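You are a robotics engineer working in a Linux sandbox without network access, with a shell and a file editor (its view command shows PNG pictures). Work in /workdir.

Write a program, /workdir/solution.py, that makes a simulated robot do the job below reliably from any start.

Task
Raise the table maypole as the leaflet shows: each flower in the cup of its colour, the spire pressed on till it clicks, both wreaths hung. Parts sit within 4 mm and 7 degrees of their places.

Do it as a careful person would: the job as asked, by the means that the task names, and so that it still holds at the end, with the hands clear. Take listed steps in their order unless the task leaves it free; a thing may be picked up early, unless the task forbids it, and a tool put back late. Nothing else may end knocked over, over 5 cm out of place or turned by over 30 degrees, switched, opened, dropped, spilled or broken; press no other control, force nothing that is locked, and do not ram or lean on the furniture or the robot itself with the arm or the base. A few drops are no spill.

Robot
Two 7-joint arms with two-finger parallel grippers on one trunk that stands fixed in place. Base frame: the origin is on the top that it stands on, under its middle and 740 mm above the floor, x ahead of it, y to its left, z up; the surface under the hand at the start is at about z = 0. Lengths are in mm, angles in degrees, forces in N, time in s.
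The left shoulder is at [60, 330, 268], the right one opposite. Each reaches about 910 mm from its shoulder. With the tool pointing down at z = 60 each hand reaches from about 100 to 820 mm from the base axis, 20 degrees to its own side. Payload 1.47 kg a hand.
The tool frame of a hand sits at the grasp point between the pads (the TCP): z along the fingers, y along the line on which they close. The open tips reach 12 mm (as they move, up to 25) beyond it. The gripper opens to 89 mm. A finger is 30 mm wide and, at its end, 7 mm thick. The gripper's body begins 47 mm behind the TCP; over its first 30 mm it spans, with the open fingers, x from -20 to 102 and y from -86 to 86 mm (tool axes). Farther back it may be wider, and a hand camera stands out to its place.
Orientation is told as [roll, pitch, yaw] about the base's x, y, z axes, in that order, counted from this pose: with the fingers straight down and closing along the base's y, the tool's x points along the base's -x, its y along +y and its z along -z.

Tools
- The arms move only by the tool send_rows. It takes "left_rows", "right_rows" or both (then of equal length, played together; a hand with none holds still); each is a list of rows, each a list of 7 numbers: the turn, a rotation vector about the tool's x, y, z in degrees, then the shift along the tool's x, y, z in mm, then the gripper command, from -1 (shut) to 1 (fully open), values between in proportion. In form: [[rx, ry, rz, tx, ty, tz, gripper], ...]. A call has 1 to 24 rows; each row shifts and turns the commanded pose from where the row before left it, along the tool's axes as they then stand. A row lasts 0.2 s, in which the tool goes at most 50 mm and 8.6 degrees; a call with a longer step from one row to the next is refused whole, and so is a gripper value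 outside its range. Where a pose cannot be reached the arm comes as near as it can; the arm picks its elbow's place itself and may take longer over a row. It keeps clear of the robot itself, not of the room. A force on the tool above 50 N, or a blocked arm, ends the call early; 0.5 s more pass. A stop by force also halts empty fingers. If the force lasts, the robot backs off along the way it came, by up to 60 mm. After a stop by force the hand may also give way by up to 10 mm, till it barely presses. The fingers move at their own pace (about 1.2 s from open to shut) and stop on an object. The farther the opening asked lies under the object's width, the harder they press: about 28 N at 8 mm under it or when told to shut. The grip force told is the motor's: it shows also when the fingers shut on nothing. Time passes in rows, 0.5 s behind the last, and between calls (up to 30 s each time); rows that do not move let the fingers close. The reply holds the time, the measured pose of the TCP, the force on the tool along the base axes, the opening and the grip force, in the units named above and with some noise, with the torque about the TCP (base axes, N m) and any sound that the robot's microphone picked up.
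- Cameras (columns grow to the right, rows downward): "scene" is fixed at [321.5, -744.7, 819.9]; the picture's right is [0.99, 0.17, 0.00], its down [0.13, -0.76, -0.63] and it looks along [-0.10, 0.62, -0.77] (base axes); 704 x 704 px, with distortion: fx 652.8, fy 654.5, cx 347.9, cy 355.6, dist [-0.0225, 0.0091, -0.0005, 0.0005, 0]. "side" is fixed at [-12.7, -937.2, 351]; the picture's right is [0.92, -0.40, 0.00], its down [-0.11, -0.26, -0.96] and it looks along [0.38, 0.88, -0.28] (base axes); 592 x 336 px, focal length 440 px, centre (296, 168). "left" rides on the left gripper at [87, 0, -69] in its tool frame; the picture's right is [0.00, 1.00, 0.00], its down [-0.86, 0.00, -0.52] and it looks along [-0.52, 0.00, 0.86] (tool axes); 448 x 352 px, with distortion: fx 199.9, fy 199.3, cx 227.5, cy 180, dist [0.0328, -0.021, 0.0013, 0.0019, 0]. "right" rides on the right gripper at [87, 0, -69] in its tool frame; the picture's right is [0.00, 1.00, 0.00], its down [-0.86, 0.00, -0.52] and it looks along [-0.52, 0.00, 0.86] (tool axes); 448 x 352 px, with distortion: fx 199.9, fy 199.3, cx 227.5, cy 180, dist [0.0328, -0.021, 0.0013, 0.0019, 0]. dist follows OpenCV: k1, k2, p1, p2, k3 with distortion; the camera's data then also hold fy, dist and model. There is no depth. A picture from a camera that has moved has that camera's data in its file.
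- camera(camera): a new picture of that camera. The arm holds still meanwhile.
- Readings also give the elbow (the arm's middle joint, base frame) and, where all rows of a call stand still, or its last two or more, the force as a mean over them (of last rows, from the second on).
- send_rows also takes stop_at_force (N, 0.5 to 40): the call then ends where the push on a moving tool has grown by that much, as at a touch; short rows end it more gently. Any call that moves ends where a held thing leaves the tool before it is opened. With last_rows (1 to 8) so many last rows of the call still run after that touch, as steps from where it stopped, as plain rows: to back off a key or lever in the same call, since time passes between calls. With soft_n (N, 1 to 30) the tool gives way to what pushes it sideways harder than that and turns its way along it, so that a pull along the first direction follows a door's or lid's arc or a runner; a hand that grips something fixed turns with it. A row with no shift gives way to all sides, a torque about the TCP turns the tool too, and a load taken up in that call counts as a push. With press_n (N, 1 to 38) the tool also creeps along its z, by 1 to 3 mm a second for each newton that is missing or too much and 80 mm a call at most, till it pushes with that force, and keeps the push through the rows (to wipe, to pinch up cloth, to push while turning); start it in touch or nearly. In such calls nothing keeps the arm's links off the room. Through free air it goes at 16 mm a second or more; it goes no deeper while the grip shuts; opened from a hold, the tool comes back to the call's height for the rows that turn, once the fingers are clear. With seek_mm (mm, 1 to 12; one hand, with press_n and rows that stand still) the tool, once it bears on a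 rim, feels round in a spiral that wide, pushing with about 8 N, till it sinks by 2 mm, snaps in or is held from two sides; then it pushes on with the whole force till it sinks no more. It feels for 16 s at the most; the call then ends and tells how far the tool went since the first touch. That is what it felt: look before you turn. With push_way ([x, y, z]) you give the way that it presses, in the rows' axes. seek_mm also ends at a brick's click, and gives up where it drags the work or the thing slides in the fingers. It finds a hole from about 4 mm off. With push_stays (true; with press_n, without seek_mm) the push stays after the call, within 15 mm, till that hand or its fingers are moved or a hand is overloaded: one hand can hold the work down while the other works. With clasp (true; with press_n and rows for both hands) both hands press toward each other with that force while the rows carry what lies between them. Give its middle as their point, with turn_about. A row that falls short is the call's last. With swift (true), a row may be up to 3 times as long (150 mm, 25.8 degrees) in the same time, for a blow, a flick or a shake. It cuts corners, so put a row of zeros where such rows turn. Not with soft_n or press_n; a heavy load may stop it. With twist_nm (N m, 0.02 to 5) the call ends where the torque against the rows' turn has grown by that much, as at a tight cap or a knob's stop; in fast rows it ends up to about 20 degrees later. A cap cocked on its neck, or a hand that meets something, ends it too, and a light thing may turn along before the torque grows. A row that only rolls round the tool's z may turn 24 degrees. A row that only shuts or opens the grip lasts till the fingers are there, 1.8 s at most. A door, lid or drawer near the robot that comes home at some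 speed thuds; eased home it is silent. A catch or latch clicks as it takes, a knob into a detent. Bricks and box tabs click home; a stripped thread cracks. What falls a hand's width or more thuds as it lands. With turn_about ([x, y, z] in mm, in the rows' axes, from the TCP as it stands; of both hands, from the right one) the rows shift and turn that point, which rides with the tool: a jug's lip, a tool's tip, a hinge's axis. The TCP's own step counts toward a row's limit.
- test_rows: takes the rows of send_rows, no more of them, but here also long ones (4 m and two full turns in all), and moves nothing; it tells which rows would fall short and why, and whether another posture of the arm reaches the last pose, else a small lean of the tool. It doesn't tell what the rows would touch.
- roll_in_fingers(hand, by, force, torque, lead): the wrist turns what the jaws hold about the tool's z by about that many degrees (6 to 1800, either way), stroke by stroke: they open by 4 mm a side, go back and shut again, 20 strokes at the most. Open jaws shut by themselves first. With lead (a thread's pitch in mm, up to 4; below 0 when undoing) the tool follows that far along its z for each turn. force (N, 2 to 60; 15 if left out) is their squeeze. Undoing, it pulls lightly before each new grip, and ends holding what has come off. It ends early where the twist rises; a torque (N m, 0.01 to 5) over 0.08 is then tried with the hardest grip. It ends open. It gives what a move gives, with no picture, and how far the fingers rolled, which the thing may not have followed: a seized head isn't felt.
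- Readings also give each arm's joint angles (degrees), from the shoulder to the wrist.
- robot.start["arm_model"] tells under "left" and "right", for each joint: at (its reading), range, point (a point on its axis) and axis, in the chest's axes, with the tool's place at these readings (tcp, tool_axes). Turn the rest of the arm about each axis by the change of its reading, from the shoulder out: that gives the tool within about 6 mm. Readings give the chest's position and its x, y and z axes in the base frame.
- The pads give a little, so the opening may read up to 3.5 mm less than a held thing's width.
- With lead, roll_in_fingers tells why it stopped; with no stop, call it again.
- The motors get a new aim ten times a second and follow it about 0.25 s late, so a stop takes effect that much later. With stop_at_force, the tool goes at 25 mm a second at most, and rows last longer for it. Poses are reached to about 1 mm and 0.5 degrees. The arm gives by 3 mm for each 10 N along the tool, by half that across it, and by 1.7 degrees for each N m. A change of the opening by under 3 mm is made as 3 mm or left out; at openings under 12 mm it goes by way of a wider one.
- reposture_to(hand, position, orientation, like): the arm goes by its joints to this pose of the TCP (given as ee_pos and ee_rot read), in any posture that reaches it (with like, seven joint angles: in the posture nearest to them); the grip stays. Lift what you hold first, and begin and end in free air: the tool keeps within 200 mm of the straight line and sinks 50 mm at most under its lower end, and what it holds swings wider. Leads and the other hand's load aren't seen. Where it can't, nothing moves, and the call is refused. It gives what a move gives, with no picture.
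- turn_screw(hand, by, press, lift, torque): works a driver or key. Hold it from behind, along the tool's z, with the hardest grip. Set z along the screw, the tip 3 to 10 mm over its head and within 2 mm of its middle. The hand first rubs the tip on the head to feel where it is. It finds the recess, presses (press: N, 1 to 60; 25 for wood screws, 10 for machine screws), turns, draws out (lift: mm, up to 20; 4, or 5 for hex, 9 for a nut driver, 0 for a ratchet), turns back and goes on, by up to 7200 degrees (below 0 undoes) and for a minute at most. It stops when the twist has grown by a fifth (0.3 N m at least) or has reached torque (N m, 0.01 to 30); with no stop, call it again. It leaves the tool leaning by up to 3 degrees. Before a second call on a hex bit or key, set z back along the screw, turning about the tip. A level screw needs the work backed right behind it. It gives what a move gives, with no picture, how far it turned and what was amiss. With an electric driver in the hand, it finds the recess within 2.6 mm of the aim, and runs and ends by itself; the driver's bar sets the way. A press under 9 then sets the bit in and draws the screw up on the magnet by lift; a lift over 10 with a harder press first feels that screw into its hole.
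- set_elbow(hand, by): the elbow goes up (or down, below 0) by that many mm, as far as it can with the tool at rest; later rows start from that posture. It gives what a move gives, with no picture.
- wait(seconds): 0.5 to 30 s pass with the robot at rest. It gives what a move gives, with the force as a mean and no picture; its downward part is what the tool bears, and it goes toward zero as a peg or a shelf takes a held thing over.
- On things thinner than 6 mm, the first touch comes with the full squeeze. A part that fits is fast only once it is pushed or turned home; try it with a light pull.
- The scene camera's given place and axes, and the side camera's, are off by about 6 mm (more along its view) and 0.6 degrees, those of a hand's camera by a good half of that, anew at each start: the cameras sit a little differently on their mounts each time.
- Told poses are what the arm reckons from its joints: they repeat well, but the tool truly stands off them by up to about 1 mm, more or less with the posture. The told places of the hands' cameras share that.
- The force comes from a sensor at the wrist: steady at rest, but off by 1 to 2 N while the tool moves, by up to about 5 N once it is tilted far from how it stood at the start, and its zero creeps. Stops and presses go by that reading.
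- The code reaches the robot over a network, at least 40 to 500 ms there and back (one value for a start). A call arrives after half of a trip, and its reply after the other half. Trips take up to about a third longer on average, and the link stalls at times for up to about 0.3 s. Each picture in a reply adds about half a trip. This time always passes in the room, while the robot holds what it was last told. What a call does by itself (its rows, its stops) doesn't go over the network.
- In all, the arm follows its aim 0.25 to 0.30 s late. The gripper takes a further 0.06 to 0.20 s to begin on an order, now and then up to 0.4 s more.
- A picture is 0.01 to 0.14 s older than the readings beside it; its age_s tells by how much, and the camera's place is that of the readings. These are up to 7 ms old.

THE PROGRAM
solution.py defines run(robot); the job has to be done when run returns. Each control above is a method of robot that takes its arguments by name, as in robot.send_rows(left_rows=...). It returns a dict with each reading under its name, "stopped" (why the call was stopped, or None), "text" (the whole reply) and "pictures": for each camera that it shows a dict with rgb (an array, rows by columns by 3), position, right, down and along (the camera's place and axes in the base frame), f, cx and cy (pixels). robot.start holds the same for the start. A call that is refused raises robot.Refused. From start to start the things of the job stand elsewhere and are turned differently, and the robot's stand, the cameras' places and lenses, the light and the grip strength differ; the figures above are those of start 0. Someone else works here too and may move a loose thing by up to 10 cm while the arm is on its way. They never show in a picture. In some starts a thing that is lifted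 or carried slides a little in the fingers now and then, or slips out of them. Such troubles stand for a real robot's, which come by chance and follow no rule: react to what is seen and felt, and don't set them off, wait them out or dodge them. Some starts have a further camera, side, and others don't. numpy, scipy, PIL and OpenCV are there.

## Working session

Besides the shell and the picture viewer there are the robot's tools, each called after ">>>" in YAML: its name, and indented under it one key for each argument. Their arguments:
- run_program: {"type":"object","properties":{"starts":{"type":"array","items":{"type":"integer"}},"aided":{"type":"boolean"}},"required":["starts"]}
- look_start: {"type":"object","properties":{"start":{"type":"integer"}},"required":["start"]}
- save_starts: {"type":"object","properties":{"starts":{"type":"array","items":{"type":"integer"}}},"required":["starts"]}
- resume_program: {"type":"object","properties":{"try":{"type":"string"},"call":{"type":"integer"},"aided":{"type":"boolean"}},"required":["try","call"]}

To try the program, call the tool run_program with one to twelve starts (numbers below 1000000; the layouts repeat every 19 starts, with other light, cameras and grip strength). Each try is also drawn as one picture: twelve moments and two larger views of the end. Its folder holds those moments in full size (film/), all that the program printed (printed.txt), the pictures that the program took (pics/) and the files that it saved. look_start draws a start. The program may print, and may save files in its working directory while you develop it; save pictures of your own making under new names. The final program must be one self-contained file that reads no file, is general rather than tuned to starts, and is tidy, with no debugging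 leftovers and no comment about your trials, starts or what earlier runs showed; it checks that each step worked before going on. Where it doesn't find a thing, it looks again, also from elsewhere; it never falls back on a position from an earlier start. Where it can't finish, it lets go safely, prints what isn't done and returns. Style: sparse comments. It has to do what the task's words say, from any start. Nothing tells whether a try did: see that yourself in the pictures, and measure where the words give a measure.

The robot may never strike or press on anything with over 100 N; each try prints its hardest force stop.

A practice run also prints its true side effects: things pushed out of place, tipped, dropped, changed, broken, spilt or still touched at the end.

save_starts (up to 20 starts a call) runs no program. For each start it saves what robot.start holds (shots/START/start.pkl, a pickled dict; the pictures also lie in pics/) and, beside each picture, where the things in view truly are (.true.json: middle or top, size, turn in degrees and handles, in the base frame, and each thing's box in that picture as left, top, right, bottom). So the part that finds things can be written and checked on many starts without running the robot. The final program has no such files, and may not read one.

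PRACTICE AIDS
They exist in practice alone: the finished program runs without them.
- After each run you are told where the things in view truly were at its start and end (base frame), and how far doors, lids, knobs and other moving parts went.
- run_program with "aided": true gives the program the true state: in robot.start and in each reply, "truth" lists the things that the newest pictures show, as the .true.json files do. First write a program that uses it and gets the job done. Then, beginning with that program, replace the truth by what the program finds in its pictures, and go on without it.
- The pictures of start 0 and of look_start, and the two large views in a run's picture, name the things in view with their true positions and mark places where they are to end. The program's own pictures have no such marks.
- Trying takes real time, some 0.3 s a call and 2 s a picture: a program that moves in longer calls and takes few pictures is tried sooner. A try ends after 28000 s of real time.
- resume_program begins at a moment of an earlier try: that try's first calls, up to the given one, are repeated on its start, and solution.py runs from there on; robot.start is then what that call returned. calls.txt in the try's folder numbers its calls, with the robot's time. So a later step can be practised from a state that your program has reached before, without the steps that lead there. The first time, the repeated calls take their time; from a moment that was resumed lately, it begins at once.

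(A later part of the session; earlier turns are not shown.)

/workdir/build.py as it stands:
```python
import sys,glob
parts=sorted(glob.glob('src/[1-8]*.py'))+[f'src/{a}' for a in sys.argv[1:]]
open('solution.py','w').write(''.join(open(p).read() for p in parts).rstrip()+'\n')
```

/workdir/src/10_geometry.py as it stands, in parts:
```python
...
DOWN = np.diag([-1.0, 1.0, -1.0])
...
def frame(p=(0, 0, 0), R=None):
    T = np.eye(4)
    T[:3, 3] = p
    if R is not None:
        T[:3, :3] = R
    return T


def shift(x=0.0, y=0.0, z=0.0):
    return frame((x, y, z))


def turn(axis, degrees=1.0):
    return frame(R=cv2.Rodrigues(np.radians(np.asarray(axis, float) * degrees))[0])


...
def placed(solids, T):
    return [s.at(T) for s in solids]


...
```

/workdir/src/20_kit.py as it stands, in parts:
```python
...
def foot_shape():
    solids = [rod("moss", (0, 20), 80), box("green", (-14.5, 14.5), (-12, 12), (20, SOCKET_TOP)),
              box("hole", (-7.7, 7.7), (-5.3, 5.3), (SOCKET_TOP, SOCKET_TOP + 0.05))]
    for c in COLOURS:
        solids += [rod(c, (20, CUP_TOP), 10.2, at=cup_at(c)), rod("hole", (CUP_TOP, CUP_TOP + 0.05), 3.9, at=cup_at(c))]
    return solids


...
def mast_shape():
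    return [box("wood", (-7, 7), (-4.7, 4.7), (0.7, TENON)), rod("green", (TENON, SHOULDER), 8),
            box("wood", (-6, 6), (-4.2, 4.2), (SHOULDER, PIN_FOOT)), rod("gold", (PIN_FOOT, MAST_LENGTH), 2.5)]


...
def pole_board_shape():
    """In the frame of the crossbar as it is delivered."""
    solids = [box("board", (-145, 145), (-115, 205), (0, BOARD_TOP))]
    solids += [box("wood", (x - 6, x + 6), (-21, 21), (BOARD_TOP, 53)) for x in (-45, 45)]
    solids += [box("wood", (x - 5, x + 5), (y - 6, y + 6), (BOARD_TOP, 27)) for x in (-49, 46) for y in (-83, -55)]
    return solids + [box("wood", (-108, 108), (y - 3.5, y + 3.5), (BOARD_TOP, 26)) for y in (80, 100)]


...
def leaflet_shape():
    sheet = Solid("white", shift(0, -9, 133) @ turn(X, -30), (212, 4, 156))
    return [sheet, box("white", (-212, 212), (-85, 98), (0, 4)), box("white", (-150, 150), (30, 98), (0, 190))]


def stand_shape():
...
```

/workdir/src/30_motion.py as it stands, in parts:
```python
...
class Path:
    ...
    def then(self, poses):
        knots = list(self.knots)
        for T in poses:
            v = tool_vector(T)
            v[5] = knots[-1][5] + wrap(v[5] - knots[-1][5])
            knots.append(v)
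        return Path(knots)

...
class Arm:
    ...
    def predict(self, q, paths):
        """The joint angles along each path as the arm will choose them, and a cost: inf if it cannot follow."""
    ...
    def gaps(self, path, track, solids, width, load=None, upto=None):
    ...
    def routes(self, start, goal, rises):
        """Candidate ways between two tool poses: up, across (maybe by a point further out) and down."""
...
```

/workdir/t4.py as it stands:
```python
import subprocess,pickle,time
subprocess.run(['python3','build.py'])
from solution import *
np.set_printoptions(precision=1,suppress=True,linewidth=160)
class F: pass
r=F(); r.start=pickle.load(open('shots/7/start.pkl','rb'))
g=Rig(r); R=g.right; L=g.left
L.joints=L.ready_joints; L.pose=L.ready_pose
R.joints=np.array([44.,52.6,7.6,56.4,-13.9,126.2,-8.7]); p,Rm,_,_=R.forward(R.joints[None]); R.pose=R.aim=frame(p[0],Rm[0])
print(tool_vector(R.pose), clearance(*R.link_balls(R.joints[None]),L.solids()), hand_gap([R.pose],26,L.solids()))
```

```bash
cd /workdir; cat >> t4.py <<'E'
foot=shift(365,-73)@turn(Z,57); kit=shift(346,-382)@turn(Z,-90)
fixed=stand_shape()+placed(pole_board_shape(),kit)+placed(leaflet_shape(),kit@shift(-300,301))+placed(foot_shape(),foot)+placed(mast_shape(),foot@shift(z=21))
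G=kit@shift(z=62)@turn(Z,0)@frame(R=DOWN)@shift(z=-14)
ps=[p.then([G]) for p in R.routes(R.aim,shift(z=50)@G,(140,230,350))]
tr,c=R.predict(R.joints,ps)
for p,t,k in zip(ps,tr,c):
    s,gap=R.gaps(p,t,fixed,32)
    print(round(k,1),t.min(0),t.max(0),gap[:8],gap.min())
E
python3 t4.py; cat runs/008_start7/calls.txt | tail -5
```

```text
[ 398.1  -18.8  165.9  -46.9   29.3 -121.9] [25.] [25.]
72.2 [ 10.8 -30.4 -24.9  56.4 -14.6  35.1 -90. ] [ 44.   52.6   9.9 163.7 -12.2 126.2  -8.7] [ 25.   18.8   6.8  -5.2 -10.7 -11.1  -8.2 -16.8] -18.32754993164928
81.1 [  8.2 -30.3 -21.8  56.4 -13.9  34.8 -91.4] [ 44.   52.6  10.8 163.8   1.2 126.2  -8.7] [25.  25.  20.7 15.7 10.9  6.2  1.9 -2. ] -15.62662317180293
88.1 [ 14.9 -39.1 -29.9  48.9 -17.7  35.5 -87.8] [ 44.8  52.6   9.9 163.6 -11.3 134.3  -8.7] [25.  25.  25.  25.  25.  25.  25.  24.4] -4.890599447126997
97.5 [ 13.2 -38.7 -27.8  49.3 -16.4  35.3 -88.7] [ 44.8  52.6  10.5 163.6   0.9 134.   -8.7] [25. 25. 25. 25. 25. 25. 25. 25.] -1.1459000160897337
inf [  -9.8   51.7  -16.9 -118.2  -20.3  126.2 -101.7] [ 50.  149.2   7.6  56.4  -1.3 181.4  -8.7] [25. 25. 25. 25. 25. 25. 25. 25.] -68.63688374859714
inf [ 35.3 -47.3 -55.8  19.3 -36.9  41.3 -75.2] [ 52.4  60.3   7.6 162.   -4.5 154.3  -8.7] [25. 25. 25. 25. 25. 25. 25. 25.] 24.0
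inf [ 12.9 -31.2 -27.4  56.4 -19.2  35.3  -8.7] [ 51.2  52.6   7.6 163.7  -8.9 126.2 271.9] [25.  25.  25.  23.6 21.6 19.6 17.8 16.1] -9.589628535428776
inf [ -1.7 -29.3 -13.9  56.4 -13.9  34.3  -8.7] [ 47.3  52.6   7.6 164.   -3.2 126.2 264.1] [25.  25.  25.  25.  24.8 23.4 22.1 20.9] 4.863227071024781
inf [  9.1 -37.8 -23.   50.8 -16.2  34.9 -10.1] [ 50.4  52.6   7.6 163.8  -9.6 133.3 270.1] [25. 25. 25. 25. 25. 25. 25. 25.] -6.254337077249289
inf [ -4.6 -36.4 -11.4  50.8 -14.4  34.2 -10.2] [ 47.2  52.6   7.6 164.   -3.3 132.6 262.7] [25. 25. 25. 25. 25. 25. 25. 25.] 10.567592692735817
inf [ 18.3 -41.  -34.3  29.7 -20.3  36.  -13.4] [ 62.4  54.2   7.6 163.4   6.6 150.3 275.4] [25. 25. 25. 25. 25. 25. 25. 25.] 24.0
inf [  3.4 -38.2 -18.3  29.3 -16.4  34.5 -13.5] [ 55.4  54.4   7.6 163.9   4.3 148.1 267. ] [25. 25. 25. 25. 25. 25. 25. 25.] 24.0
23 31.2 s send_rows
24 32.6 s send_rows
25 32.7 s camera
26 33.7 s send_rows
27 33.9 s camera
```

```bash
cd /workdir && ls -la . src runs && cat build.py && cat src/10_geometry.py src/20_kit.py
```

```text
.:
total 100
drwxr-xr-x  8 agent agent  4096 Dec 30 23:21 .
drwxr-xr-x 22 root  root   4096 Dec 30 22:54 ..
-rw-r--r--  1 agent agent   176 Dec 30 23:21 build.py
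-rw-r--r--  1 agent agent  1157 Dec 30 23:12 calib.py
-rw-r--r--  1 agent agent  2174 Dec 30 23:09 dev.py
-rw-r--r--  1 agent agent   889 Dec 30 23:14 kin0.py
-rw-r--r--  1 agent agent   512 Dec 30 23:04 mont.py
drwxr-xr-x  2 agent agent  4096 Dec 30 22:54 pics
drwxr-xr-x  9 agent agent  4096 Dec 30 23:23 runs
drwxr-xr-x 21 agent agent  4096 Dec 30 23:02 shots
-rw-r--r--  1 agent agent 23318 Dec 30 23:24 solution.py
drwxr-xr-x  2 agent agent  4096 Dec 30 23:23 src
drwxr-xr-x  3 agent agent  4096 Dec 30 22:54 start0
-rw-r--r--  1 agent agent  1645 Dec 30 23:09 t1.py
-rw-r--r--  1 agent agent   857 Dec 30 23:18 t2.py
-rw-r--r--  1 agent agent   869 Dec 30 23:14 t3.py
-rw-r--r--  1 agent agent  1031 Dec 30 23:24 t4.py
-rw-r--r--  1 agent agent   762 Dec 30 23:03 tools_truth.py
drwxr-xr-x  2 agent agent  4096 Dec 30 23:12 v

runs:
total 36
drwxr-xr-x 9 agent agent 4096 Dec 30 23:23 .
drwxr-xr-x 8 agent agent 4096 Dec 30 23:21 ..
drwxr-xr-x 3 agent agent 4096 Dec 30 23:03 002_start3
drwxr-xr-x 4 agent agent 4096 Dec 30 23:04 003_start7
drwxr-xr-x 4 agent agent 4096 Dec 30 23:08 004_start7
drwxr-xr-x 4 agent agent 4096 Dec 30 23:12 005_start0
drwxr-xr-x 4 agent agent 4096 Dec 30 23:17 006_start7
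drwxr-xr-x 4 agent agent 4096 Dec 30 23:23 007_start7
drwxr-xr-x 4 agent agent 4096 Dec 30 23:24 008_start7

src:
total 48
drwxr-xr-x 2 agent agent  4096 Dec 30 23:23 .
drwxr-xr-x 8 agent agent  4096 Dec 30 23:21 ..
-rw-r--r-- 1 agent agent  4265 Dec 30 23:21 10_geometry.py
-rw-r--r-- 1 agent agent  3724 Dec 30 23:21 20_kit.py
-rw-r--r-- 1 agent agent 15330 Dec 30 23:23 30_motion.py
-rw-r--r-- 1 agent agent  5473 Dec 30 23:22 90_mech.py
-rw-r--r-- 1 agent agent  2088 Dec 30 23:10 base0.py
import sys,glob
parts=sorted(glob.glob('src/[1-8]*.py'))+[f'src/{a}' for a in sys.argv[1:]]
open('solution.py','w').write(''.join(open(p).read() for p in parts).rstrip()+'\n')
"""Raises the table maypole: flowers, mast, crossbar, spire, wreaths. Lengths in mm, angles in degrees."""
import functools
import itertools

import cv2
import numpy as np
from scipy.optimize import least_squares
from scipy.spatial.transform import Rotation

X, Y, Z = np.eye(3)
DOWN = np.diag([-1.0, 1.0, -1.0])


class Trouble(Exception):
    """A step that did not work out."""


# ---------------------------------------------------------------- geometry

def unit(v):
    return v / np.maximum(np.linalg.norm(v, axis=-1, keepdims=True), 1e-9)


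def frame(p=(0, 0, 0), R=None):
    T = np.eye(4)
    T[:3, 3] = p
    if R is not None:
        T[:3, :3] = R
    return T


def shift(x=0.0, y=0.0, z=0.0):
    return frame((x, y, z))


def turn(axis, degrees=1.0):
    return frame(R=cv2.Rodrigues(np.radians(np.asarray(axis, float) * degrees))[0])


def inv(T):
    return frame(-T[:3, :3].T @ T[:3, 3], T[:3, :3].T)


def put(T, points):
    return np.asarray(points, float) @ T[:3, :3].T + T[:3, 3]


def turn_of(R):
    return Rotation.from_matrix(R[..., :3, :3]).as_rotvec(degrees=True)


def angle(a, b):
    return np.degrees(np.arccos(np.clip(unit(a) @ unit(b), -1, 1)))


def heading(v):
    return np.degrees(np.arctan2(v[1], v[0]))


def wrap(degrees, period=360.0):
    return (degrees + period / 2) % period - period / 2


def apart(A, B):
    return np.linalg.norm(A[:3, 3] - B[:3, 3]), np.linalg.norm(turn_of(inv(A) @ B))


def along(p, z, x=None):
    """The frame at p with this z axis and its x axis nearest to x."""
    z = unit(np.asarray(z, float))
    if x is None:
        x = X if abs(z[2]) > 0.9 else Z
    y = unit(np.cross(z, x))
    return frame(p, np.column_stack([np.cross(y, z), y, z]))


def level(T):
    return frame(T[:3, 3]) @ turn(Z, heading(T[:3, 0]))


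def looking_down(p, yaw=0.0, pitch=0.0):
    return frame(p) @ turn(Z, yaw) @ turn(Y, pitch) @ frame(R=DOWN)


class Solid:
    """A box, or a round (and maybe tapered) prism about its own z, with a skin of given thickness."""

    def __init__(self, colour, T, half, is_round=False, taper=1.0, skin=0.0):
        self.colour, self.T, self.half = colour, T, np.asarray(half, float)
        self.is_round, self.taper, self.skin = is_round, taper, skin

    def at(self, T):
        return Solid(self.colour, T @ self.T, self.half, self.is_round, self.taper, self.skin)

    def reach(self):
        return np.abs(self.T[:3, :3]) @ (self.half * max(1, self.taper)) + self.skin

    def distance(self, points):
        q = np.abs((points - self.T[:3, 3]) @ self.T[:3, :3])
        if self.is_round:
            q = np.column_stack([np.hypot(q[:, 0], q[:, 1]) - self.half[0] * max(1, self.taper),
                                 q[:, 2] - self.half[2]])
        else:
            q = q - self.half
        return np.linalg.norm(np.maximum(q, 0), axis=1) + np.minimum(q.max(axis=1), 0) - self.skin


def box(colour, xs, ys, zs):
    span = np.array([xs, ys, zs], float)
    return Solid(colour, frame(span.mean(axis=1)), np.abs(span[:, 1] - span[:, 0]) / 2)


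def rod(colour, zs, radius, top_radius=None, at=(0, 0)):
    return Solid(colour, shift(*at, np.mean(zs)), (radius, radius, (zs[1] - zs[0]) / 2), True,
                 (top_radius or radius) / radius)


def capsule(a, b, radius):
    a, b = np.asarray(a, float), np.asarray(b, float)
    return Solid(None, along((a + b) / 2, b - a), (0, 0, np.linalg.norm(b - a) / 2), skin=radius)


def placed(solids, T):
    return [s.at(T) for s in solids]


def clearance(centres, radii, solids, cap=25.0):
    """Least gap to the table and the solids, for each of N poses of a set of balls (N x M x 3)."""
    points = centres.reshape(-1, 3)
    r = np.broadcast_to(radii, centres.shape[:2]).ravel()
    gap = np.minimum(points[:, 2] - r, cap)
    low, high = (points - r[:, None] - cap).T.copy(), (points + r[:, None] + cap).T.copy()
    for s in solids:
        a, b = s.T[:3, 3] - s.reach, s.T[:3, 3] + s.reach
        near = np.flatnonzero((low[2] < b[2]) & (low[1] < b[1]) & (high[1] > a[1]) & (low[0] < b[0]) & (high[0] > a[0]))
        if len(near):
            gap[near] = np.minimum(gap[near], s.distance(points[near]) - r[near])
    return gap.reshape(centres.shape[:2]).min(axis=1)


# ---------------------------------------------------------------- the kit

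COLOURS = ("white", "blue", "yellow", "red", "purple", "orange", "pink")
CUP_RING, CUP_TOP, CUP_FLOOR, SOCKET_TOP, BOARD_TOP = 58.0, 34.5, 21.0, 43.0, 9.0
TENON, SHOULDER, PIN_FOOT, MAST_LENGTH = 22.0, 176.0, 192.0, 205.0
BAR_HEIGHT, HOOK_OUT, HOOK_FLOOR = 16.0, 80.0, -32.0
WREATH_RING, WREATH_TUBE = 22.5, 5.5


def cup_at(colour):
    a = np.radians(COLOURS.index(colour) * 360 / 7 - 90)
    return CUP_RING * np.cos(a), CUP_RING * np.sin(a)


def foot_shape():
    solids = [rod("moss", (0, 20), 80), box("green", (-14.5, 14.5), (-12, 12), (20, SOCKET_TOP)),
              box("hole", (-7.7, 7.7), (-5.3, 5.3), (SOCKET_TOP, SOCKET_TOP + 0.05))]
    for c in COLOURS:
        solids += [rod(c, (20, CUP_TOP), 10.2, at=cup_at(c)), rod("hole", (CUP_TOP, CUP_TOP + 0.05), 3.9, at=cup_at(c))]
    return solids


def flower_shape(colour):
    petals = [rod(colour, (34, 44), 4.6, at=(8.6 * np.cos(a), 8.6 * np.sin(a))) for a in np.radians(np.arange(30, 360, 60))]
    button = rod("brown" if colour in ("yellow", "orange") else "yellow", (44, 46), 4.2)
    return [rod("green", (0, 34), 3.1), rod(colour, (34, 44), 11.2), button] + petals


def mast_shape():
    return [box("wood", (-7, 7), (-4.7, 4.7), (0.7, TENON)), rod("green", (TENON, SHOULDER), 8),
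            box("wood", (-6, 6), (-4.2, 4.2), (SHOULDER, PIN_FOOT)), rod("gold", (PIN_FOOT, MAST_LENGTH), 2.5)]


def crossbar_shape():
    solids = [box("green", (-95, 95), (-9, 9), (0, BAR_HEIGHT)),
              box("hole", (-6.5, 6.5), (-4.6, 4.6), (BAR_HEIGHT, BAR_HEIGHT + 0.05))]
    for x in (-HOOK_OUT, HOOK_OUT):
        xs = (x - 2.8, x + 2.8)
        solids += [box("gold", xs, (8.5, 11), (HOOK_FLOOR - 3, 13)), box("gold", xs, (-11, 11), (HOOK_FLOOR - 3, HOOK_FLOOR)),
                   box("gold", xs, (-11, -8.5), (HOOK_FLOOR, HOOK_FLOOR + 4))]
    return solids


def spire_shape():
    bulb = [(57, 4.5), (60, 7.8), (64, 10.2), (68, 10.8), (72, 9.0), (77, 5.2), (82, 1.2)]
    return [rod("green", (0, 57), 8, 6.5)] + [rod("gold", (a[0], b[0]), a[1], b[1]) for a, b in zip(bulb, bulb[1:])]


def wreath_shape():
    return [Solid("green", turn(Z, a) @ shift(WREATH_RING) @ turn(X, 90), (WREATH_TUBE, WREATH_TUBE, 4.2), True)
            for a in range(0, 360, 18)]


def pole_board_shape():
    """In the frame of the crossbar as it is delivered."""
    solids = [box("board", (-145, 145), (-115, 205), (0, BOARD_TOP))]
    solids += [box("wood", (x - 6, x + 6), (-21, 21), (BOARD_TOP, 53)) for x in (-45, 45)]
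    solids += [box("wood", (x - 5, x + 5), (y - 6, y + 6), (BOARD_TOP, 27)) for x in (-49, 46) for y in (-83, -55)]
    return solids + [box("wood", (-108, 108), (y - 3.5, y + 3.5), (BOARD_TOP, 26)) for y in (80, 100)]


def flower_board_shape():
    solids = [box("board", (-145, 145), (-160, 160), (0, BOARD_TOP))]
    for y in (-110, -40):
        solids.append(box("wood", (-114, 114), (y - 12, y + 12), (BOARD_TOP, 23)))
        solids += [rod("hole", (23, 23.05), 4, at=(x, y)) for x in (-90, -30, 30, 90)]
    return solids


def leaflet_shape():
    sheet = Solid("white", shift(0, -9, 133) @ turn(X, -30), (212, 4, 156))
    return [sheet, box("white", (-212, 212), (-85, 98), (0, 4)), box("white", (-150, 150), (30, 98), (0, 190))]


def stand_shape():
    solids = [rod("robot", (0, 95), 48), box("robot", (-112, 76), (-27, 27), (93, 117)),
              capsule((5, 0, 115), (-120, 0, 700), 20)]
    for y in (-330, 330):
        solids += [rod("robot", (0, 14), 64, at=(60, y)), rod("robot", (0, 220), 48, at=(60, y)),
                   capsule((60, y, 255), (60, y, 280), 70), box("robot", (-45, 20), (y - 25, y + 25), (0, 70))]
    return solids
```

```bash
cd /workdir && cat src/30_motion.py src/90_mech.py t4.py
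```

```text
# ---------------------------------------------------------------- the arms

FULL_OPEN = 88.8
TRANSIT_GAP = 14.0


def tip_reach(width):
    """How far the fingertips stand beyond the TCP; the fingers ride on 55 mm links."""
    return np.sqrt(55.0 ** 2 - (35.5 - (FULL_OPEN - width) / 2) ** 2) - 30.0


@functools.lru_cache(maxsize=None)
def hand_balls(width):
    tip, face = tip_reach(width), width / 2
    balls = []
    for s in (-1, 1):
        balls += [(x, s * (face + 3.5), tip - z, 3.5) for x in (-11.5, -4, 4, 11.5) for z in (3.5, 10, 17)]
        balls += [(x, s * (face + y), tip - 0.5, 0.5) for x in (-14.5, 0, 14.5) for y in (0.5, 6.5)]
        balls += [(x, s * (face + 6), tip - z, 6) for x in (-9.5, 0, 9.5) for z in (25, 34)]
        balls += [(0, s * (face + y), tip - z, r) for y, z, r in ((13, 48, 13), (22, 62, 13), (31, 76, 13))]
    balls += [(x, y, -58, 11) for x in (-15, 15) for y in (-45, -22, 0, 22, 45)]
    balls += [(0, y, z, r) for y in (-24, 0, 24) for z, r in ((-80, 31), (-110, 36), (-140, 39))]
    balls += [(-45, 0, z, 19) for z in (-90, -112)]
    balls += [(93, 0, -80, 24), (72, 0, -103, 12), (53, 0, -118, 12)]
    return np.array(balls, float)


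def tool_vector(T):
    """Place, lean (as a level rotation vector) and yaw of a tool pose."""
    axis = np.cross(-Z, T[:3, 2])
    lean = unit(axis) * angle(-Z, T[:3, 2])
    return np.r_[T[:3, 3], lean[:2], heading((turn(-lean)[:3, :3] @ T[:3, :3] @ DOWN)[:, 0])]


def tool_frames(V):
    v = V.reshape(-1, 6)
    lean = Rotation.from_rotvec(np.column_stack([v[:, 3:5], np.zeros(len(v))]), degrees=True)
    T = np.tile(np.eye(4), (len(v), 1, 1))
    T[:, :3, :3] = (lean * Rotation.from_rotvec(v[:, 5:] * Z, degrees=True)).as_matrix() @ DOWN
    T[:, :3, 3] = v[:, :3]
    return T.reshape(V.shape[:-1] + (4, 4))


def spread(T, balls):
    return np.einsum("nij,mj->nmi", T[:, :3, :3], balls[:, :3]) + T[:, None, :3, 3]


def hand_gap(poses, width, solids):
    balls = hand_balls(round(width))
    return clearance(spread(np.asarray(poses), balls), balls[:, 3], solids)


class Path:
    """A line through tool vectors; a degree counts as 5 mm."""

    def __init__(self, knots):
        self.knots = np.array(knots)
        step = np.diff(self.knots, axis=0)
        size = np.maximum(np.linalg.norm(step[:, :3], axis=1), 5 * np.linalg.norm(step[:, 3:], axis=1))
        self.marks = np.r_[0, np.cumsum(size + 1e-6)]
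        self.length = self.marks[-1]

    def at(self, s):
        return np.column_stack([np.interp(s, self.marks, k) for k in self.knots.T])

    def then(self, poses):
        knots = list(self.knots)
        for T in poses:
            v = tool_vector(T)
            v[5] = knots[-1][5] + wrap(v[5] - knots[-1][5])
            knots.append(v)
        return Path(knots)

    def steps(self, size):
        cuts = [np.linspace(a, b, int(np.ceil((b - a) / size)) + 1)[1:]
                for a, b in zip(self.marks, self.marks[1:]) if b - a > 1e-3]
        return np.concatenate(cuts) if cuts else self.marks[-1:]


class Arm:
    SAMPLES = 44

    def __init__(self, rig, side):
        self.rig, self.side = rig, side
        self.sign = 1 if side == "left" else -1
        start = rig.robot.start
        model = start["arm_model"][side]
        chest = frame(start["chest position"], np.array(start["chest axes"]).T)
        self.zero, self.limits = np.array(model["at"]), np.array(model["range"])
        self.points = put(chest, model["point"])
        self.axes = unit(np.array(model["axis"]) @ chest[:3, :3].T)
        self.tool = chest @ frame(model["tcp"], np.array(model["tool_axes"]).T)
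        self.skews = np.array([np.cross(np.eye(3), a) for a in self.axes])
        self.aim, self.opening, self.load, self.lens = None, FULL_OPEN, None, np.zeros(6)
        self.read(start)
        self.ready_pose = looking_down((380, self.sign * 500, 320), self.sign * 70)
        self.ready_joints = self.solve(self.ready_pose, np.array([-25, -30, 0, 130, 0, 75, -130.0]))

    def read(self, reply):
        key = self.side + "_"
        R = Rotation.from_euler("xyz", reply[key + "ee_rot"], degrees=True).as_matrix() @ DOWN
        self.pose = frame(reply[key + "ee_pos"], R)
        self.joints = np.array(reply[key + "joint angles"], float)
        self.width, self.squeeze = reply[key + "gripper_width"], reply[key + "grasp_force"]
        self.force = np.array(reply.get(key + "mean force", reply[key + "wrist_force"]), float)
        if self.aim is None or np.any(np.array(apart(self.aim, self.pose)) > (2.5, 1.0)):
            self.aim = self.pose

    def forward(self, q):
        a = np.radians(q - self.zero)[..., None, None]
        turns = np.eye(3) + np.sin(a) * self.skews + (1 - np.cos(a)) * (self.skews @ self.skews)
        R, t = np.tile(np.eye(3), (len(q), 1, 1)), np.zeros((len(q), 3))
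        points, axes = np.empty((len(q), 7, 3)), np.empty((len(q), 7, 3))
        for i in range(7):
            points[:, i], axes[:, i] = R @ self.points[i] + t, R @ self.axes[i]
            R = R @ turns[:, i]
            t = points[:, i] - R @ self.points[i]
        return R @ self.tool[:3, 3] + t, R @ self.tool[:3, :3], points, axes

    def step_toward(self, q, T):
        p, R, points, axes = self.forward(q)
        miss = np.column_stack([(T[:, :3, 3] - p) / 300, np.cross(R, T[:, :3, :3], axis=1).sum(axis=2) / 2])
        J = np.concatenate([np.cross(axes, p[:, None] - points) / 300, axes], axis=2)
        gain = np.linalg.solve(J.transpose(0, 2, 1) @ J + 1e-4 * np.eye(6), miss[..., None])
        return q + np.clip(np.degrees((J @ gain)[..., 0]), -25, 25), np.linalg.norm(miss, axis=1) * 300

    def solve(self, T, q):
        q = q[None]
        for _ in range(40):
            q, _ = self.step_toward(q, T[None])
        return q[0]

    def predict(self, q, paths):
        """The joint angles along each path as the arm will choose them, and a cost: inf if it cannot follow."""
        T = tool_frames(np.array([p.at(np.linspace(0, p.length, self.SAMPLES)) for p in paths]))
        q, track, worst = np.tile(q, (len(paths), 1)), [], np.zeros(len(paths))
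        for i in range(self.SAMPLES):
            q, _ = self.step_toward(q, T[:, i])
            q, miss = self.step_toward(q, T[:, i])
            worst = np.maximum(worst, miss)
            track.append(q)
        track = np.stack(track, axis=1)
        room = np.minimum(track - self.limits[:, 0], self.limits[:, 1] - track)
        needed = np.minimum(room[:, :1] - 0.5, [8, 6, 8, 3, 8, 6, 7])
        tight = np.maximum(0, [25, 25, 25, 12, 25, 25, 25] - room[:, 3:].min(axis=1)).sum(axis=1)
        travel = np.abs(np.diff(track, axis=1)).max(axis=2).sum(axis=1)
        twist = np.abs(track[:, -1, 2]) + 0.3 * np.abs(track[:, -1, 4]) + 3 * np.maximum(0, 15 - np.abs(track[:, -1, 5]))
        cost = 0.3 * travel + 3 * tight + 0.3 * twist + 0.05 * np.array([p.length for p in paths])
        return track, np.where((room >= needed).all(axis=(1, 2)) & (worst < 6), cost, np.inf)

    def bones(self, q):
        p, R, points, axes = self.forward(q)
        shoulder, elbow, wrist, flange = points[:, 1], points[:, 3], points[:, 4], points[:, 6]
        back = axes[:, 4] * np.sign(np.sum(axes[:, 4] * (elbow - wrist), axis=1))[:, None]
        return [(shoulder, elbow, 62), (elbow, wrist + 250 * back, 58), (wrist + 250 * back, wrist, 58),
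                (wrist - 22 * axes[:, 5], wrist + 22 * axes[:, 5], 54), (flange - 112 * R[:, :, 2], flange - 10 * R[:, :, 2], 46)]

    def link_balls(self, q):
        balls = [(a + (b - a) * u, r) for (a, b, r), n in zip(self.bones(q)[1:], (2, 7, 2, 4)) for u in np.linspace(0, 1, n)]
        return np.stack([c for c, _ in balls], axis=1), np.array([r for _, r in balls], float)

    def solids(self):
        links = [capsule(a[0], b[0], r) for a, b, r in self.bones(self.joints[None])]
        return links + placed([box(None, (-60, 115), (-86, 86), (-150, 25))], self.pose)

    def gaps(self, path, track, solids, width, load=None, upto=None):
        s = np.r_[0, path.steps(12)]
        s = s[s <= (path.length if upto is None else upto) + 1e-3]
        T = tool_frames(path.at(s))
        q = np.column_stack([np.interp(s, np.linspace(0, path.length, self.SAMPLES), j) for j in track.T])
        gap = np.minimum(hand_gap(T, width, solids), clearance(*self.link_balls(q), solids))
        if load is not None:
            gap = np.minimum(gap, clearance(spread(T, load), load[:, 3], solids))
        return s, gap

    def rows(self, path, marks, start=None):
        rows, before = [], self.aim if start is None else start
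        for T in tool_frames(path.at(marks)):
            step = inv(before) @ T
            rows.append([float(v) for v in (*turn_of(step), *step[:3, 3], self.grip_command())])
            before = T
        return rows

    def grip_command(self):
        return float(np.clip(2 * self.opening / FULL_OPEN - 1, -1, 1))

    def can_follow(self, path):
        size = max(60.0, path.length / max(1, 23 - len(path.marks)))
        try:
            reply = self.rig.robot.test_rows(**{self.side + "_rows": self.rows(path, path.steps(size))})
        except self.rig.robot.Refused:
            return False
        return "would fall short" not in reply["text"]

    def send(self, rows, **options):
        reply = self.rig.robot.send_rows(**{self.side + "_rows": rows}, **options)
        for row in rows:
            self.aim = self.aim @ frame(row[3:6], turn(row[:3])[:3, :3])
        if reply["stopped"] or "press_n" in options:
            self.aim = None
        return self.rig.read(reply)

    def still(self, count=2):
        return [[0.0] * 6 + [self.grip_command()] for _ in range(count)]

    def follow(self, path, size=38.0):
        rows = self.rows(path, path.steps(size)) + self.still(1)
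        for i in range(0, len(rows), 24):
            reply = self.send(rows[i:i + 24])
            if reply["stopped"]:
                raise Trouble(f"the {self.side} arm was stopped: {reply['stopped']}")
        miss = apart(self.pose, tool_frames(path.knots[-1]))
        if miss[0] > 6 or miss[1] > 3:
            raise Trouble(f"the {self.side} arm fell short")

    def line(self, *poses):
        return Path([tool_vector(self.aim)]).then(poses)

    def move(self, *poses, size=30.0):
        self.follow(self.line(*poses), size)

    def settle(self, goal, within=0.6):
        """Moves to the goal and makes up for what the joints' friction leaves."""
        self.move(goal, size=15.0)
        for _ in range(3):
            miss = goal[:3, 3] - self.pose[:3, 3]
            if np.linalg.norm(miss) < within:
                break
            self.move(frame(0.7 * miss) @ self.aim)

    def feel(self, goal, force=5.0, size=3.0):
        """Moves toward the goal till something pushes back; tells whether something did."""
        path = self.line(goal)
        rows = self.rows(path, path.steps(size))
        return any(self.send(rows[i:i + 24], stop_at_force=force)["stopped"] for i in range(0, len(rows), 24))

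    def press(self, way, force, rows=2, **options):
        way = [float(v) for v in self.pose[:3, :3].T @ way]
        return self.send(self.still(rows), press_n=force, push_way=way, **options)

    def grip(self, opening):
        self.opening = opening
        self.send(self.still(1))

    def routes(self, start, goal, rises):
        """Candidate ways between two tool poses: up, across (maybe by a point further out) and down."""
        a, b = tool_vector(start), tool_vector(goal)
        near = a[5] + wrap(b[5] - a[5])
        for yaw in (near, near - 360 * np.sign(near - a[5] or 1)):
            b = np.r_[b[:5], yaw]
            if np.linalg.norm(a[:3] - b[:3]) < 260:
                yield Path([a, b])
            for height in rises:
                up, over = (np.r_[v[:2], max(v[2], height), v[3:]] for v in (a, b))
                yield Path([a, up, over, b])
                mid = (up + over) / 2
                yield Path([a, up, np.r_[max(mid[0], 400), mid[1] * 0.7, mid[2], 0, 0, mid[5]], over, b])

    def ways(self, options, solids, width, load=None, start=None):
        """Yields (index, path, path with the option's further poses, cost) for clear ways, the cheapest first.

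        An option is (cost, pose to travel to, poses that are to follow in straight lines)."""
        pose, joints = start or (self.aim, self.joints)
        found = [(i, p, p.then(after)) for i, (_, goal, after) in enumerate(options)
                 for p in self.routes(pose, goal, (140, 230, 350))]
        if not found:
            return
        tracks, costs = self.predict(joints, [whole for _, _, whole in found])
        costs = costs + [options[i][0] for i, _, _ in found]
        solids = solids + self.rig.other(self).solids()
        for k in np.argsort(costs)[:400]:
            if not np.isfinite(costs[k]):
                break
            i, path, whole = found[k]
            if clearance(*self.link_balls(tracks[k]), solids).min() < 2:
                continue
            s, gap = self.gaps(whole, tracks[k], solids, width, load, path.length)
            needed = np.minimum(TRANSIT_GAP, np.minimum(gap[0] + 0.12 * s, gap[-1] + 0.12 * (s[-1] - s)) - 1.5)
            if gap[-1] > 1 and np.all(gap >= needed):
                yield i, path, whole, costs[k]

    def plan(self, options, solids, width=None):
        load = None if self.load is None else self.load.balls_in_hand()
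        for i, path, whole, _ in itertools.islice(self.ways(options, solids, width or self.width, load), 14):
            if self.can_follow(whole):
                return i, path
        return None, None

    def travel(self, options, solids):
        """Goes to the best option that can be reached and returns its index, or None."""
        for again in (False, True):
            i, path = self.plan(options, solids)
            if path is not None:
                self.follow(path)
                return i
            if again or not self.untwist(solids, always=True):
                return None

    def untwist(self, solids, always=False):
        """Returns to the ready posture; tells whether the arm has moved."""
        if not always and abs(self.joints[2]) < 50:
            return False
        if np.abs(self.joints - self.ready_joints).max() < 10:
            return False
        spots = [(abs(yaw) / 10, self.ready_pose @ turn(Z, yaw), []) for yaw in (0, -60, 60)]
        _, path = self.plan(spots, solids)
        if path is None:
            return False
        self.follow(path)
        rpy = Rotation.from_matrix(self.ready_pose[:3, :3] @ DOWN).as_euler("xyz", degrees=True)
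        try:
            reply = self.rig.robot.reposture_to(hand=self.side, position=self.ready_pose[:3, 3].tolist(),
                                                orientation=rpy.tolist(), like=self.ready_joints.tolist())
        except self.rig.robot.Refused:
            return True
        self.aim = None
        self.rig.read(reply)
        return True


class Rig:
    def __init__(self, robot):
        self.robot = robot
        self.left, self.right = Arm(self, "left"), Arm(self, "right")

    def other(self, arm):
        return self.right if arm is self.left else self.left

    def read(self, reply):
        self.left.read(reply)
        self.right.read(reply)
        return reply

import pickle
np.set_printoptions(precision=1,suppress=True,linewidth=160)
PICS=[]
class Load:
    def __init__(s,solids,H):
        s.solids,s.H=solids,H
    def balls_in_hand(s):
        out=[]
        for o in s.solids:
            k=np.argmax(o.half); r=np.sort(o.half)[1]
            for u in np.linspace(-1,1,int(o.half[k]/5)+1): out.append(np.r_[put(s.H@o.T,np.eye(3)[k]*u*max(0,o.half[k]-r)),r])
        return np.array(out)
def run(robot):
    rig=Rig(robot); L,R=rig.left,rig.right
    T={t['name']:t for t in robot.start['truth']}
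    def pic(a,name=''):
        d=robot.camera(camera=a.side); PICS.append(dict(name=name,side=a.side,pic=d['pictures'][a.side],pose=a.pose,width=a.width,truth=d.get('truth'),H=a.load.H if a.load else None)); return d
    def tr(a,n):
        d=pic(a,n); return [(t['centre'],t['yaw'],t['tilt']) for t in d['truth'] if n in t['name']]
    def st(a,tag,d=None):
        print(tag,a.pose[:3,3],a.force,a.width,a.squeeze,{k[:30]:(v if not isinstance(v,str) else v[:40]) for k,v in (d or {}).items() if not k.startswith(('left','right','chest')) and k not in('text','truth','pictures','stopped')})
    foot=frame(T['maypole foot']['centre']*np.array([1,1,0]))@turn(Z,T['maypole foot']['yaw'])
    kit=frame(T['crossbar']['centre']*np.array([1,1,0]))@turn(Z,T['crossbar']['yaw'])
    fixed=stand_shape()+placed(pole_board_shape(),kit)+placed(flower_board_shape(),kit@shift(-600,45))+placed(leaflet_shape(),kit@shift(-300,301))+placed(foot_shape(),foot)
    things={'bar':placed(crossbar_shape(),kit@shift(z=54)),'w':placed([box(None,(-85,85),(84,96),(9,66))],kit)}
    for n,t in T.items():
        if 'flower' in n and 'wooden' in n: things[n]=[rod(None,(t['centre'][2]-23,t['centre'][2]+23),13,at=t['centre'][:2])]
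    def world(): return fixed+sum(things.values(),[])
    def pick(a,P,solids,grips,w):
        opts=[];Gs=[]
        for c,F,phi,gx,gz in grips:
            G=P@F@turn(Y,phi)@frame(R=DOWN)@shift(-gx,0,-gz)
            gap=hand_gap([G],w+14,world())[0]
            if gap>1: opts.append((c,shift(z=50)@G,[G]));Gs.append(G)
            print('gap',phi,round(gap,1),end='; ')
        a.grip(w+14)
        i=a.travel(opts,world()); print('grip',i,a.joints); pic(a,'hover')
        a.settle(Gs[i]); pic(a,'at'); a.grip(0); st(a,'shut')
        a.load=Load(solids,inv(a.pose)@P); pic(a,'shut')
        a.move(shift(z=70)@a.aim); st(a,'up')
    def bring(a,places,off):
        opts=[];Gs=[]
        for c,P in places:
            G=P@inv(a.load.H)
            if hand_gap([G,frame(off)@G],a.width+10,world()).min()>2: opts.append((c,frame(off)@G,[G]));Gs.append(G)
        i=a.travel(opts,world()); print('place',i,len(opts),a.joints,tool_vector(Gs[i]))
        return Gs[i]
    def insert(a,G,name,above,force=8):
        a.settle(shift(z=above)@G); st(a,'pre'); print(tr(a,name))
        hit=a.feel(shift(z=-3)@G,5); st(a,'feel'); print('left',a.pose[2,3]-G[2,3],tr(a,name))
        if a.pose[2,3]-G[2,3]>2:
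            d=a.press(-Z,force,seek_mm=5); st(a,'seek',d); print('left',a.pose[2,3]-G[2,3],tr(a,name))
    def release(a,w,name):
        a.grip(w+10); a.load=None; a.move(a.aim@shift(z=-60)); print('end',tr(a,name))
    L.untwist(world(),True); print(L.joints)
    mast=along(put(kit,(3,-69,25))+[0,102.5,0],-Y,Z)
    pick(R,mast,mast_shape(),[(0,shift(z=h)@turn(Z,psi),phi,gx,gz) for h in (100,) for psi in (0,180) for phi,gx,gz in ((-55,-2,19),)],16)
    print(tr(R,'mast'))
    seat=foot@shift(z=21)
    G=bring(R,[(0,seat@turn(Z,a)) for a in (0,180)],(0,0,70))
    insert(R,G,'mast',28); release(R,16,'mast'); things['mast']=placed(mast_shape(),seat)
    del things['bar']
    pick(R,kit@shift(z=54),crossbar_shape(),[(0,shift(z=8)@turn(Z,psi),0,0,14) for psi in (0,180)],18)
    print(tr(R,'crossbar'))
    bar=foot@shift(z=197)
    G=bring(R,[(0,bar)],(0,0,55))
    insert(R,G,'crossbar',34); release(R,18,'crossbar'); things['bar']=placed(crossbar_shape(),bar)
    print(tr(R,'mast'))
    R.untwist(world(),True)
    h=np.radians(-103); ax=np.array([np.cos(h),np.sin(h),0.05])
    spire=along(np.array(T['maypole spire']['centre'])-41*ax,ax,Z)
    pick(L,spire,spire_shape(),[(0,shift(z=32)@turn(Z,psi),phi,gx,gz) for psi in (0,180) for phi,gx,gz in ((-60,-5,22),)],15)
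    print(tr(L,'spire'))
    G=bring(L,[(0,foot@shift(z=213)@turn(Z,a)) for a in range(0,360,20)],(0,0,45))
    insert(L,G,'spire',18)
    for f in (15,25,35):
        d=L.press(-Z,f,rows=5); st(L,'press',d); print('left',L.pose[2,3]-G[2,3],tr(L,'spire'))
    release(L,15,'spire'); things['spire']=placed(spire_shape(),foot@shift(z=213))
    L.untwist(world(),True)
    del things['w']
    for k,x in enumerate((-55,55)):
        W=kit@shift(x,90,37)@turn(X,90)
        pick(R,W,wreath_shape(),[(0,turn(Z,90+s*40)@shift(22.5)@along((0,0,0),X,Y*t),s*t*40*-1,gx,14) for s in (1,-1) for t in (1,-1) for gx in (0,)],12)
        print(tr(R,'wreath'))
        hook=bar@shift(80*(2*k-1),0,HOOK_FLOOR-6)
        places=[(abs(angle((hook@turn(X,f)@turn(Z,a)@inv(R.load.H))[:3,2],-Z)-45),hook@turn(X,f)@turn(Z,a)) for f in (90,-90) for a in range(0,360,10)]
        G=bring(R,places,-35*foot[:3,1]); print(tr(R,'wreath'))
        R.settle(G); st(R,'on'); print(tr(R,'wreath'))
        R.feel(shift(z=-14)@G,3,2); st(R,'down'); print('left',R.pose[2,3]-G[2,3],tr(R,'wreath'))
        release(R,12,'wreath')
    R.untwist(world(),True); print(tr(R,'wreath'))
    robot.camera(camera='scene')
    pickle.dump(dict(pics=PICS),open('data.pkl','wb'))
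import subprocess,pickle,time
subprocess.run(['python3','build.py'])
from solution import *
np.set_printoptions(precision=1,suppress=True,linewidth=160)
class F: pass
r=F(); r.start=pickle.load(open('shots/7/start.pkl','rb'))
g=Rig(r); R=g.right; L=g.left
L.joints=L.ready_joints; L.pose=L.ready_pose
R.joints=np.array([44.,52.6,7.6,56.4,-13.9,126.2,-8.7]); p,Rm,_,_=R.forward(R.joints[None]); R.pose=R.aim=frame(p[0],Rm[0])
print(tool_vector(R.pose), clearance(*R.link_balls(R.joints[None]),L.solids()), hand_gap([R.pose],26,L.solids()))
foot=shift(365,-73)@turn(Z,57); kit=shift(346,-382)@turn(Z,-90)
fixed=stand_shape()+placed(pole_board_shape(),kit)+placed(leaflet_shape(),kit@shift(-300,301))+placed(foot_shape(),foot)+placed(mast_shape(),foot@shift(z=21))
G=kit@shift(z=62)@turn(Z,0)@frame(R=DOWN)@shift(z=-14)
ps=[p.then([G]) for p in R.routes(R.aim,shift(z=50)@G,(140,230,350))]
tr,c=R.predict(R.joints,ps)
for p,t,k in zip(ps,tr,c):
    s,gap=R.gaps(p,t,fixed,32)
    print(round(k,1),t.min(0),t.max(0),gap[:8],gap.min())
```

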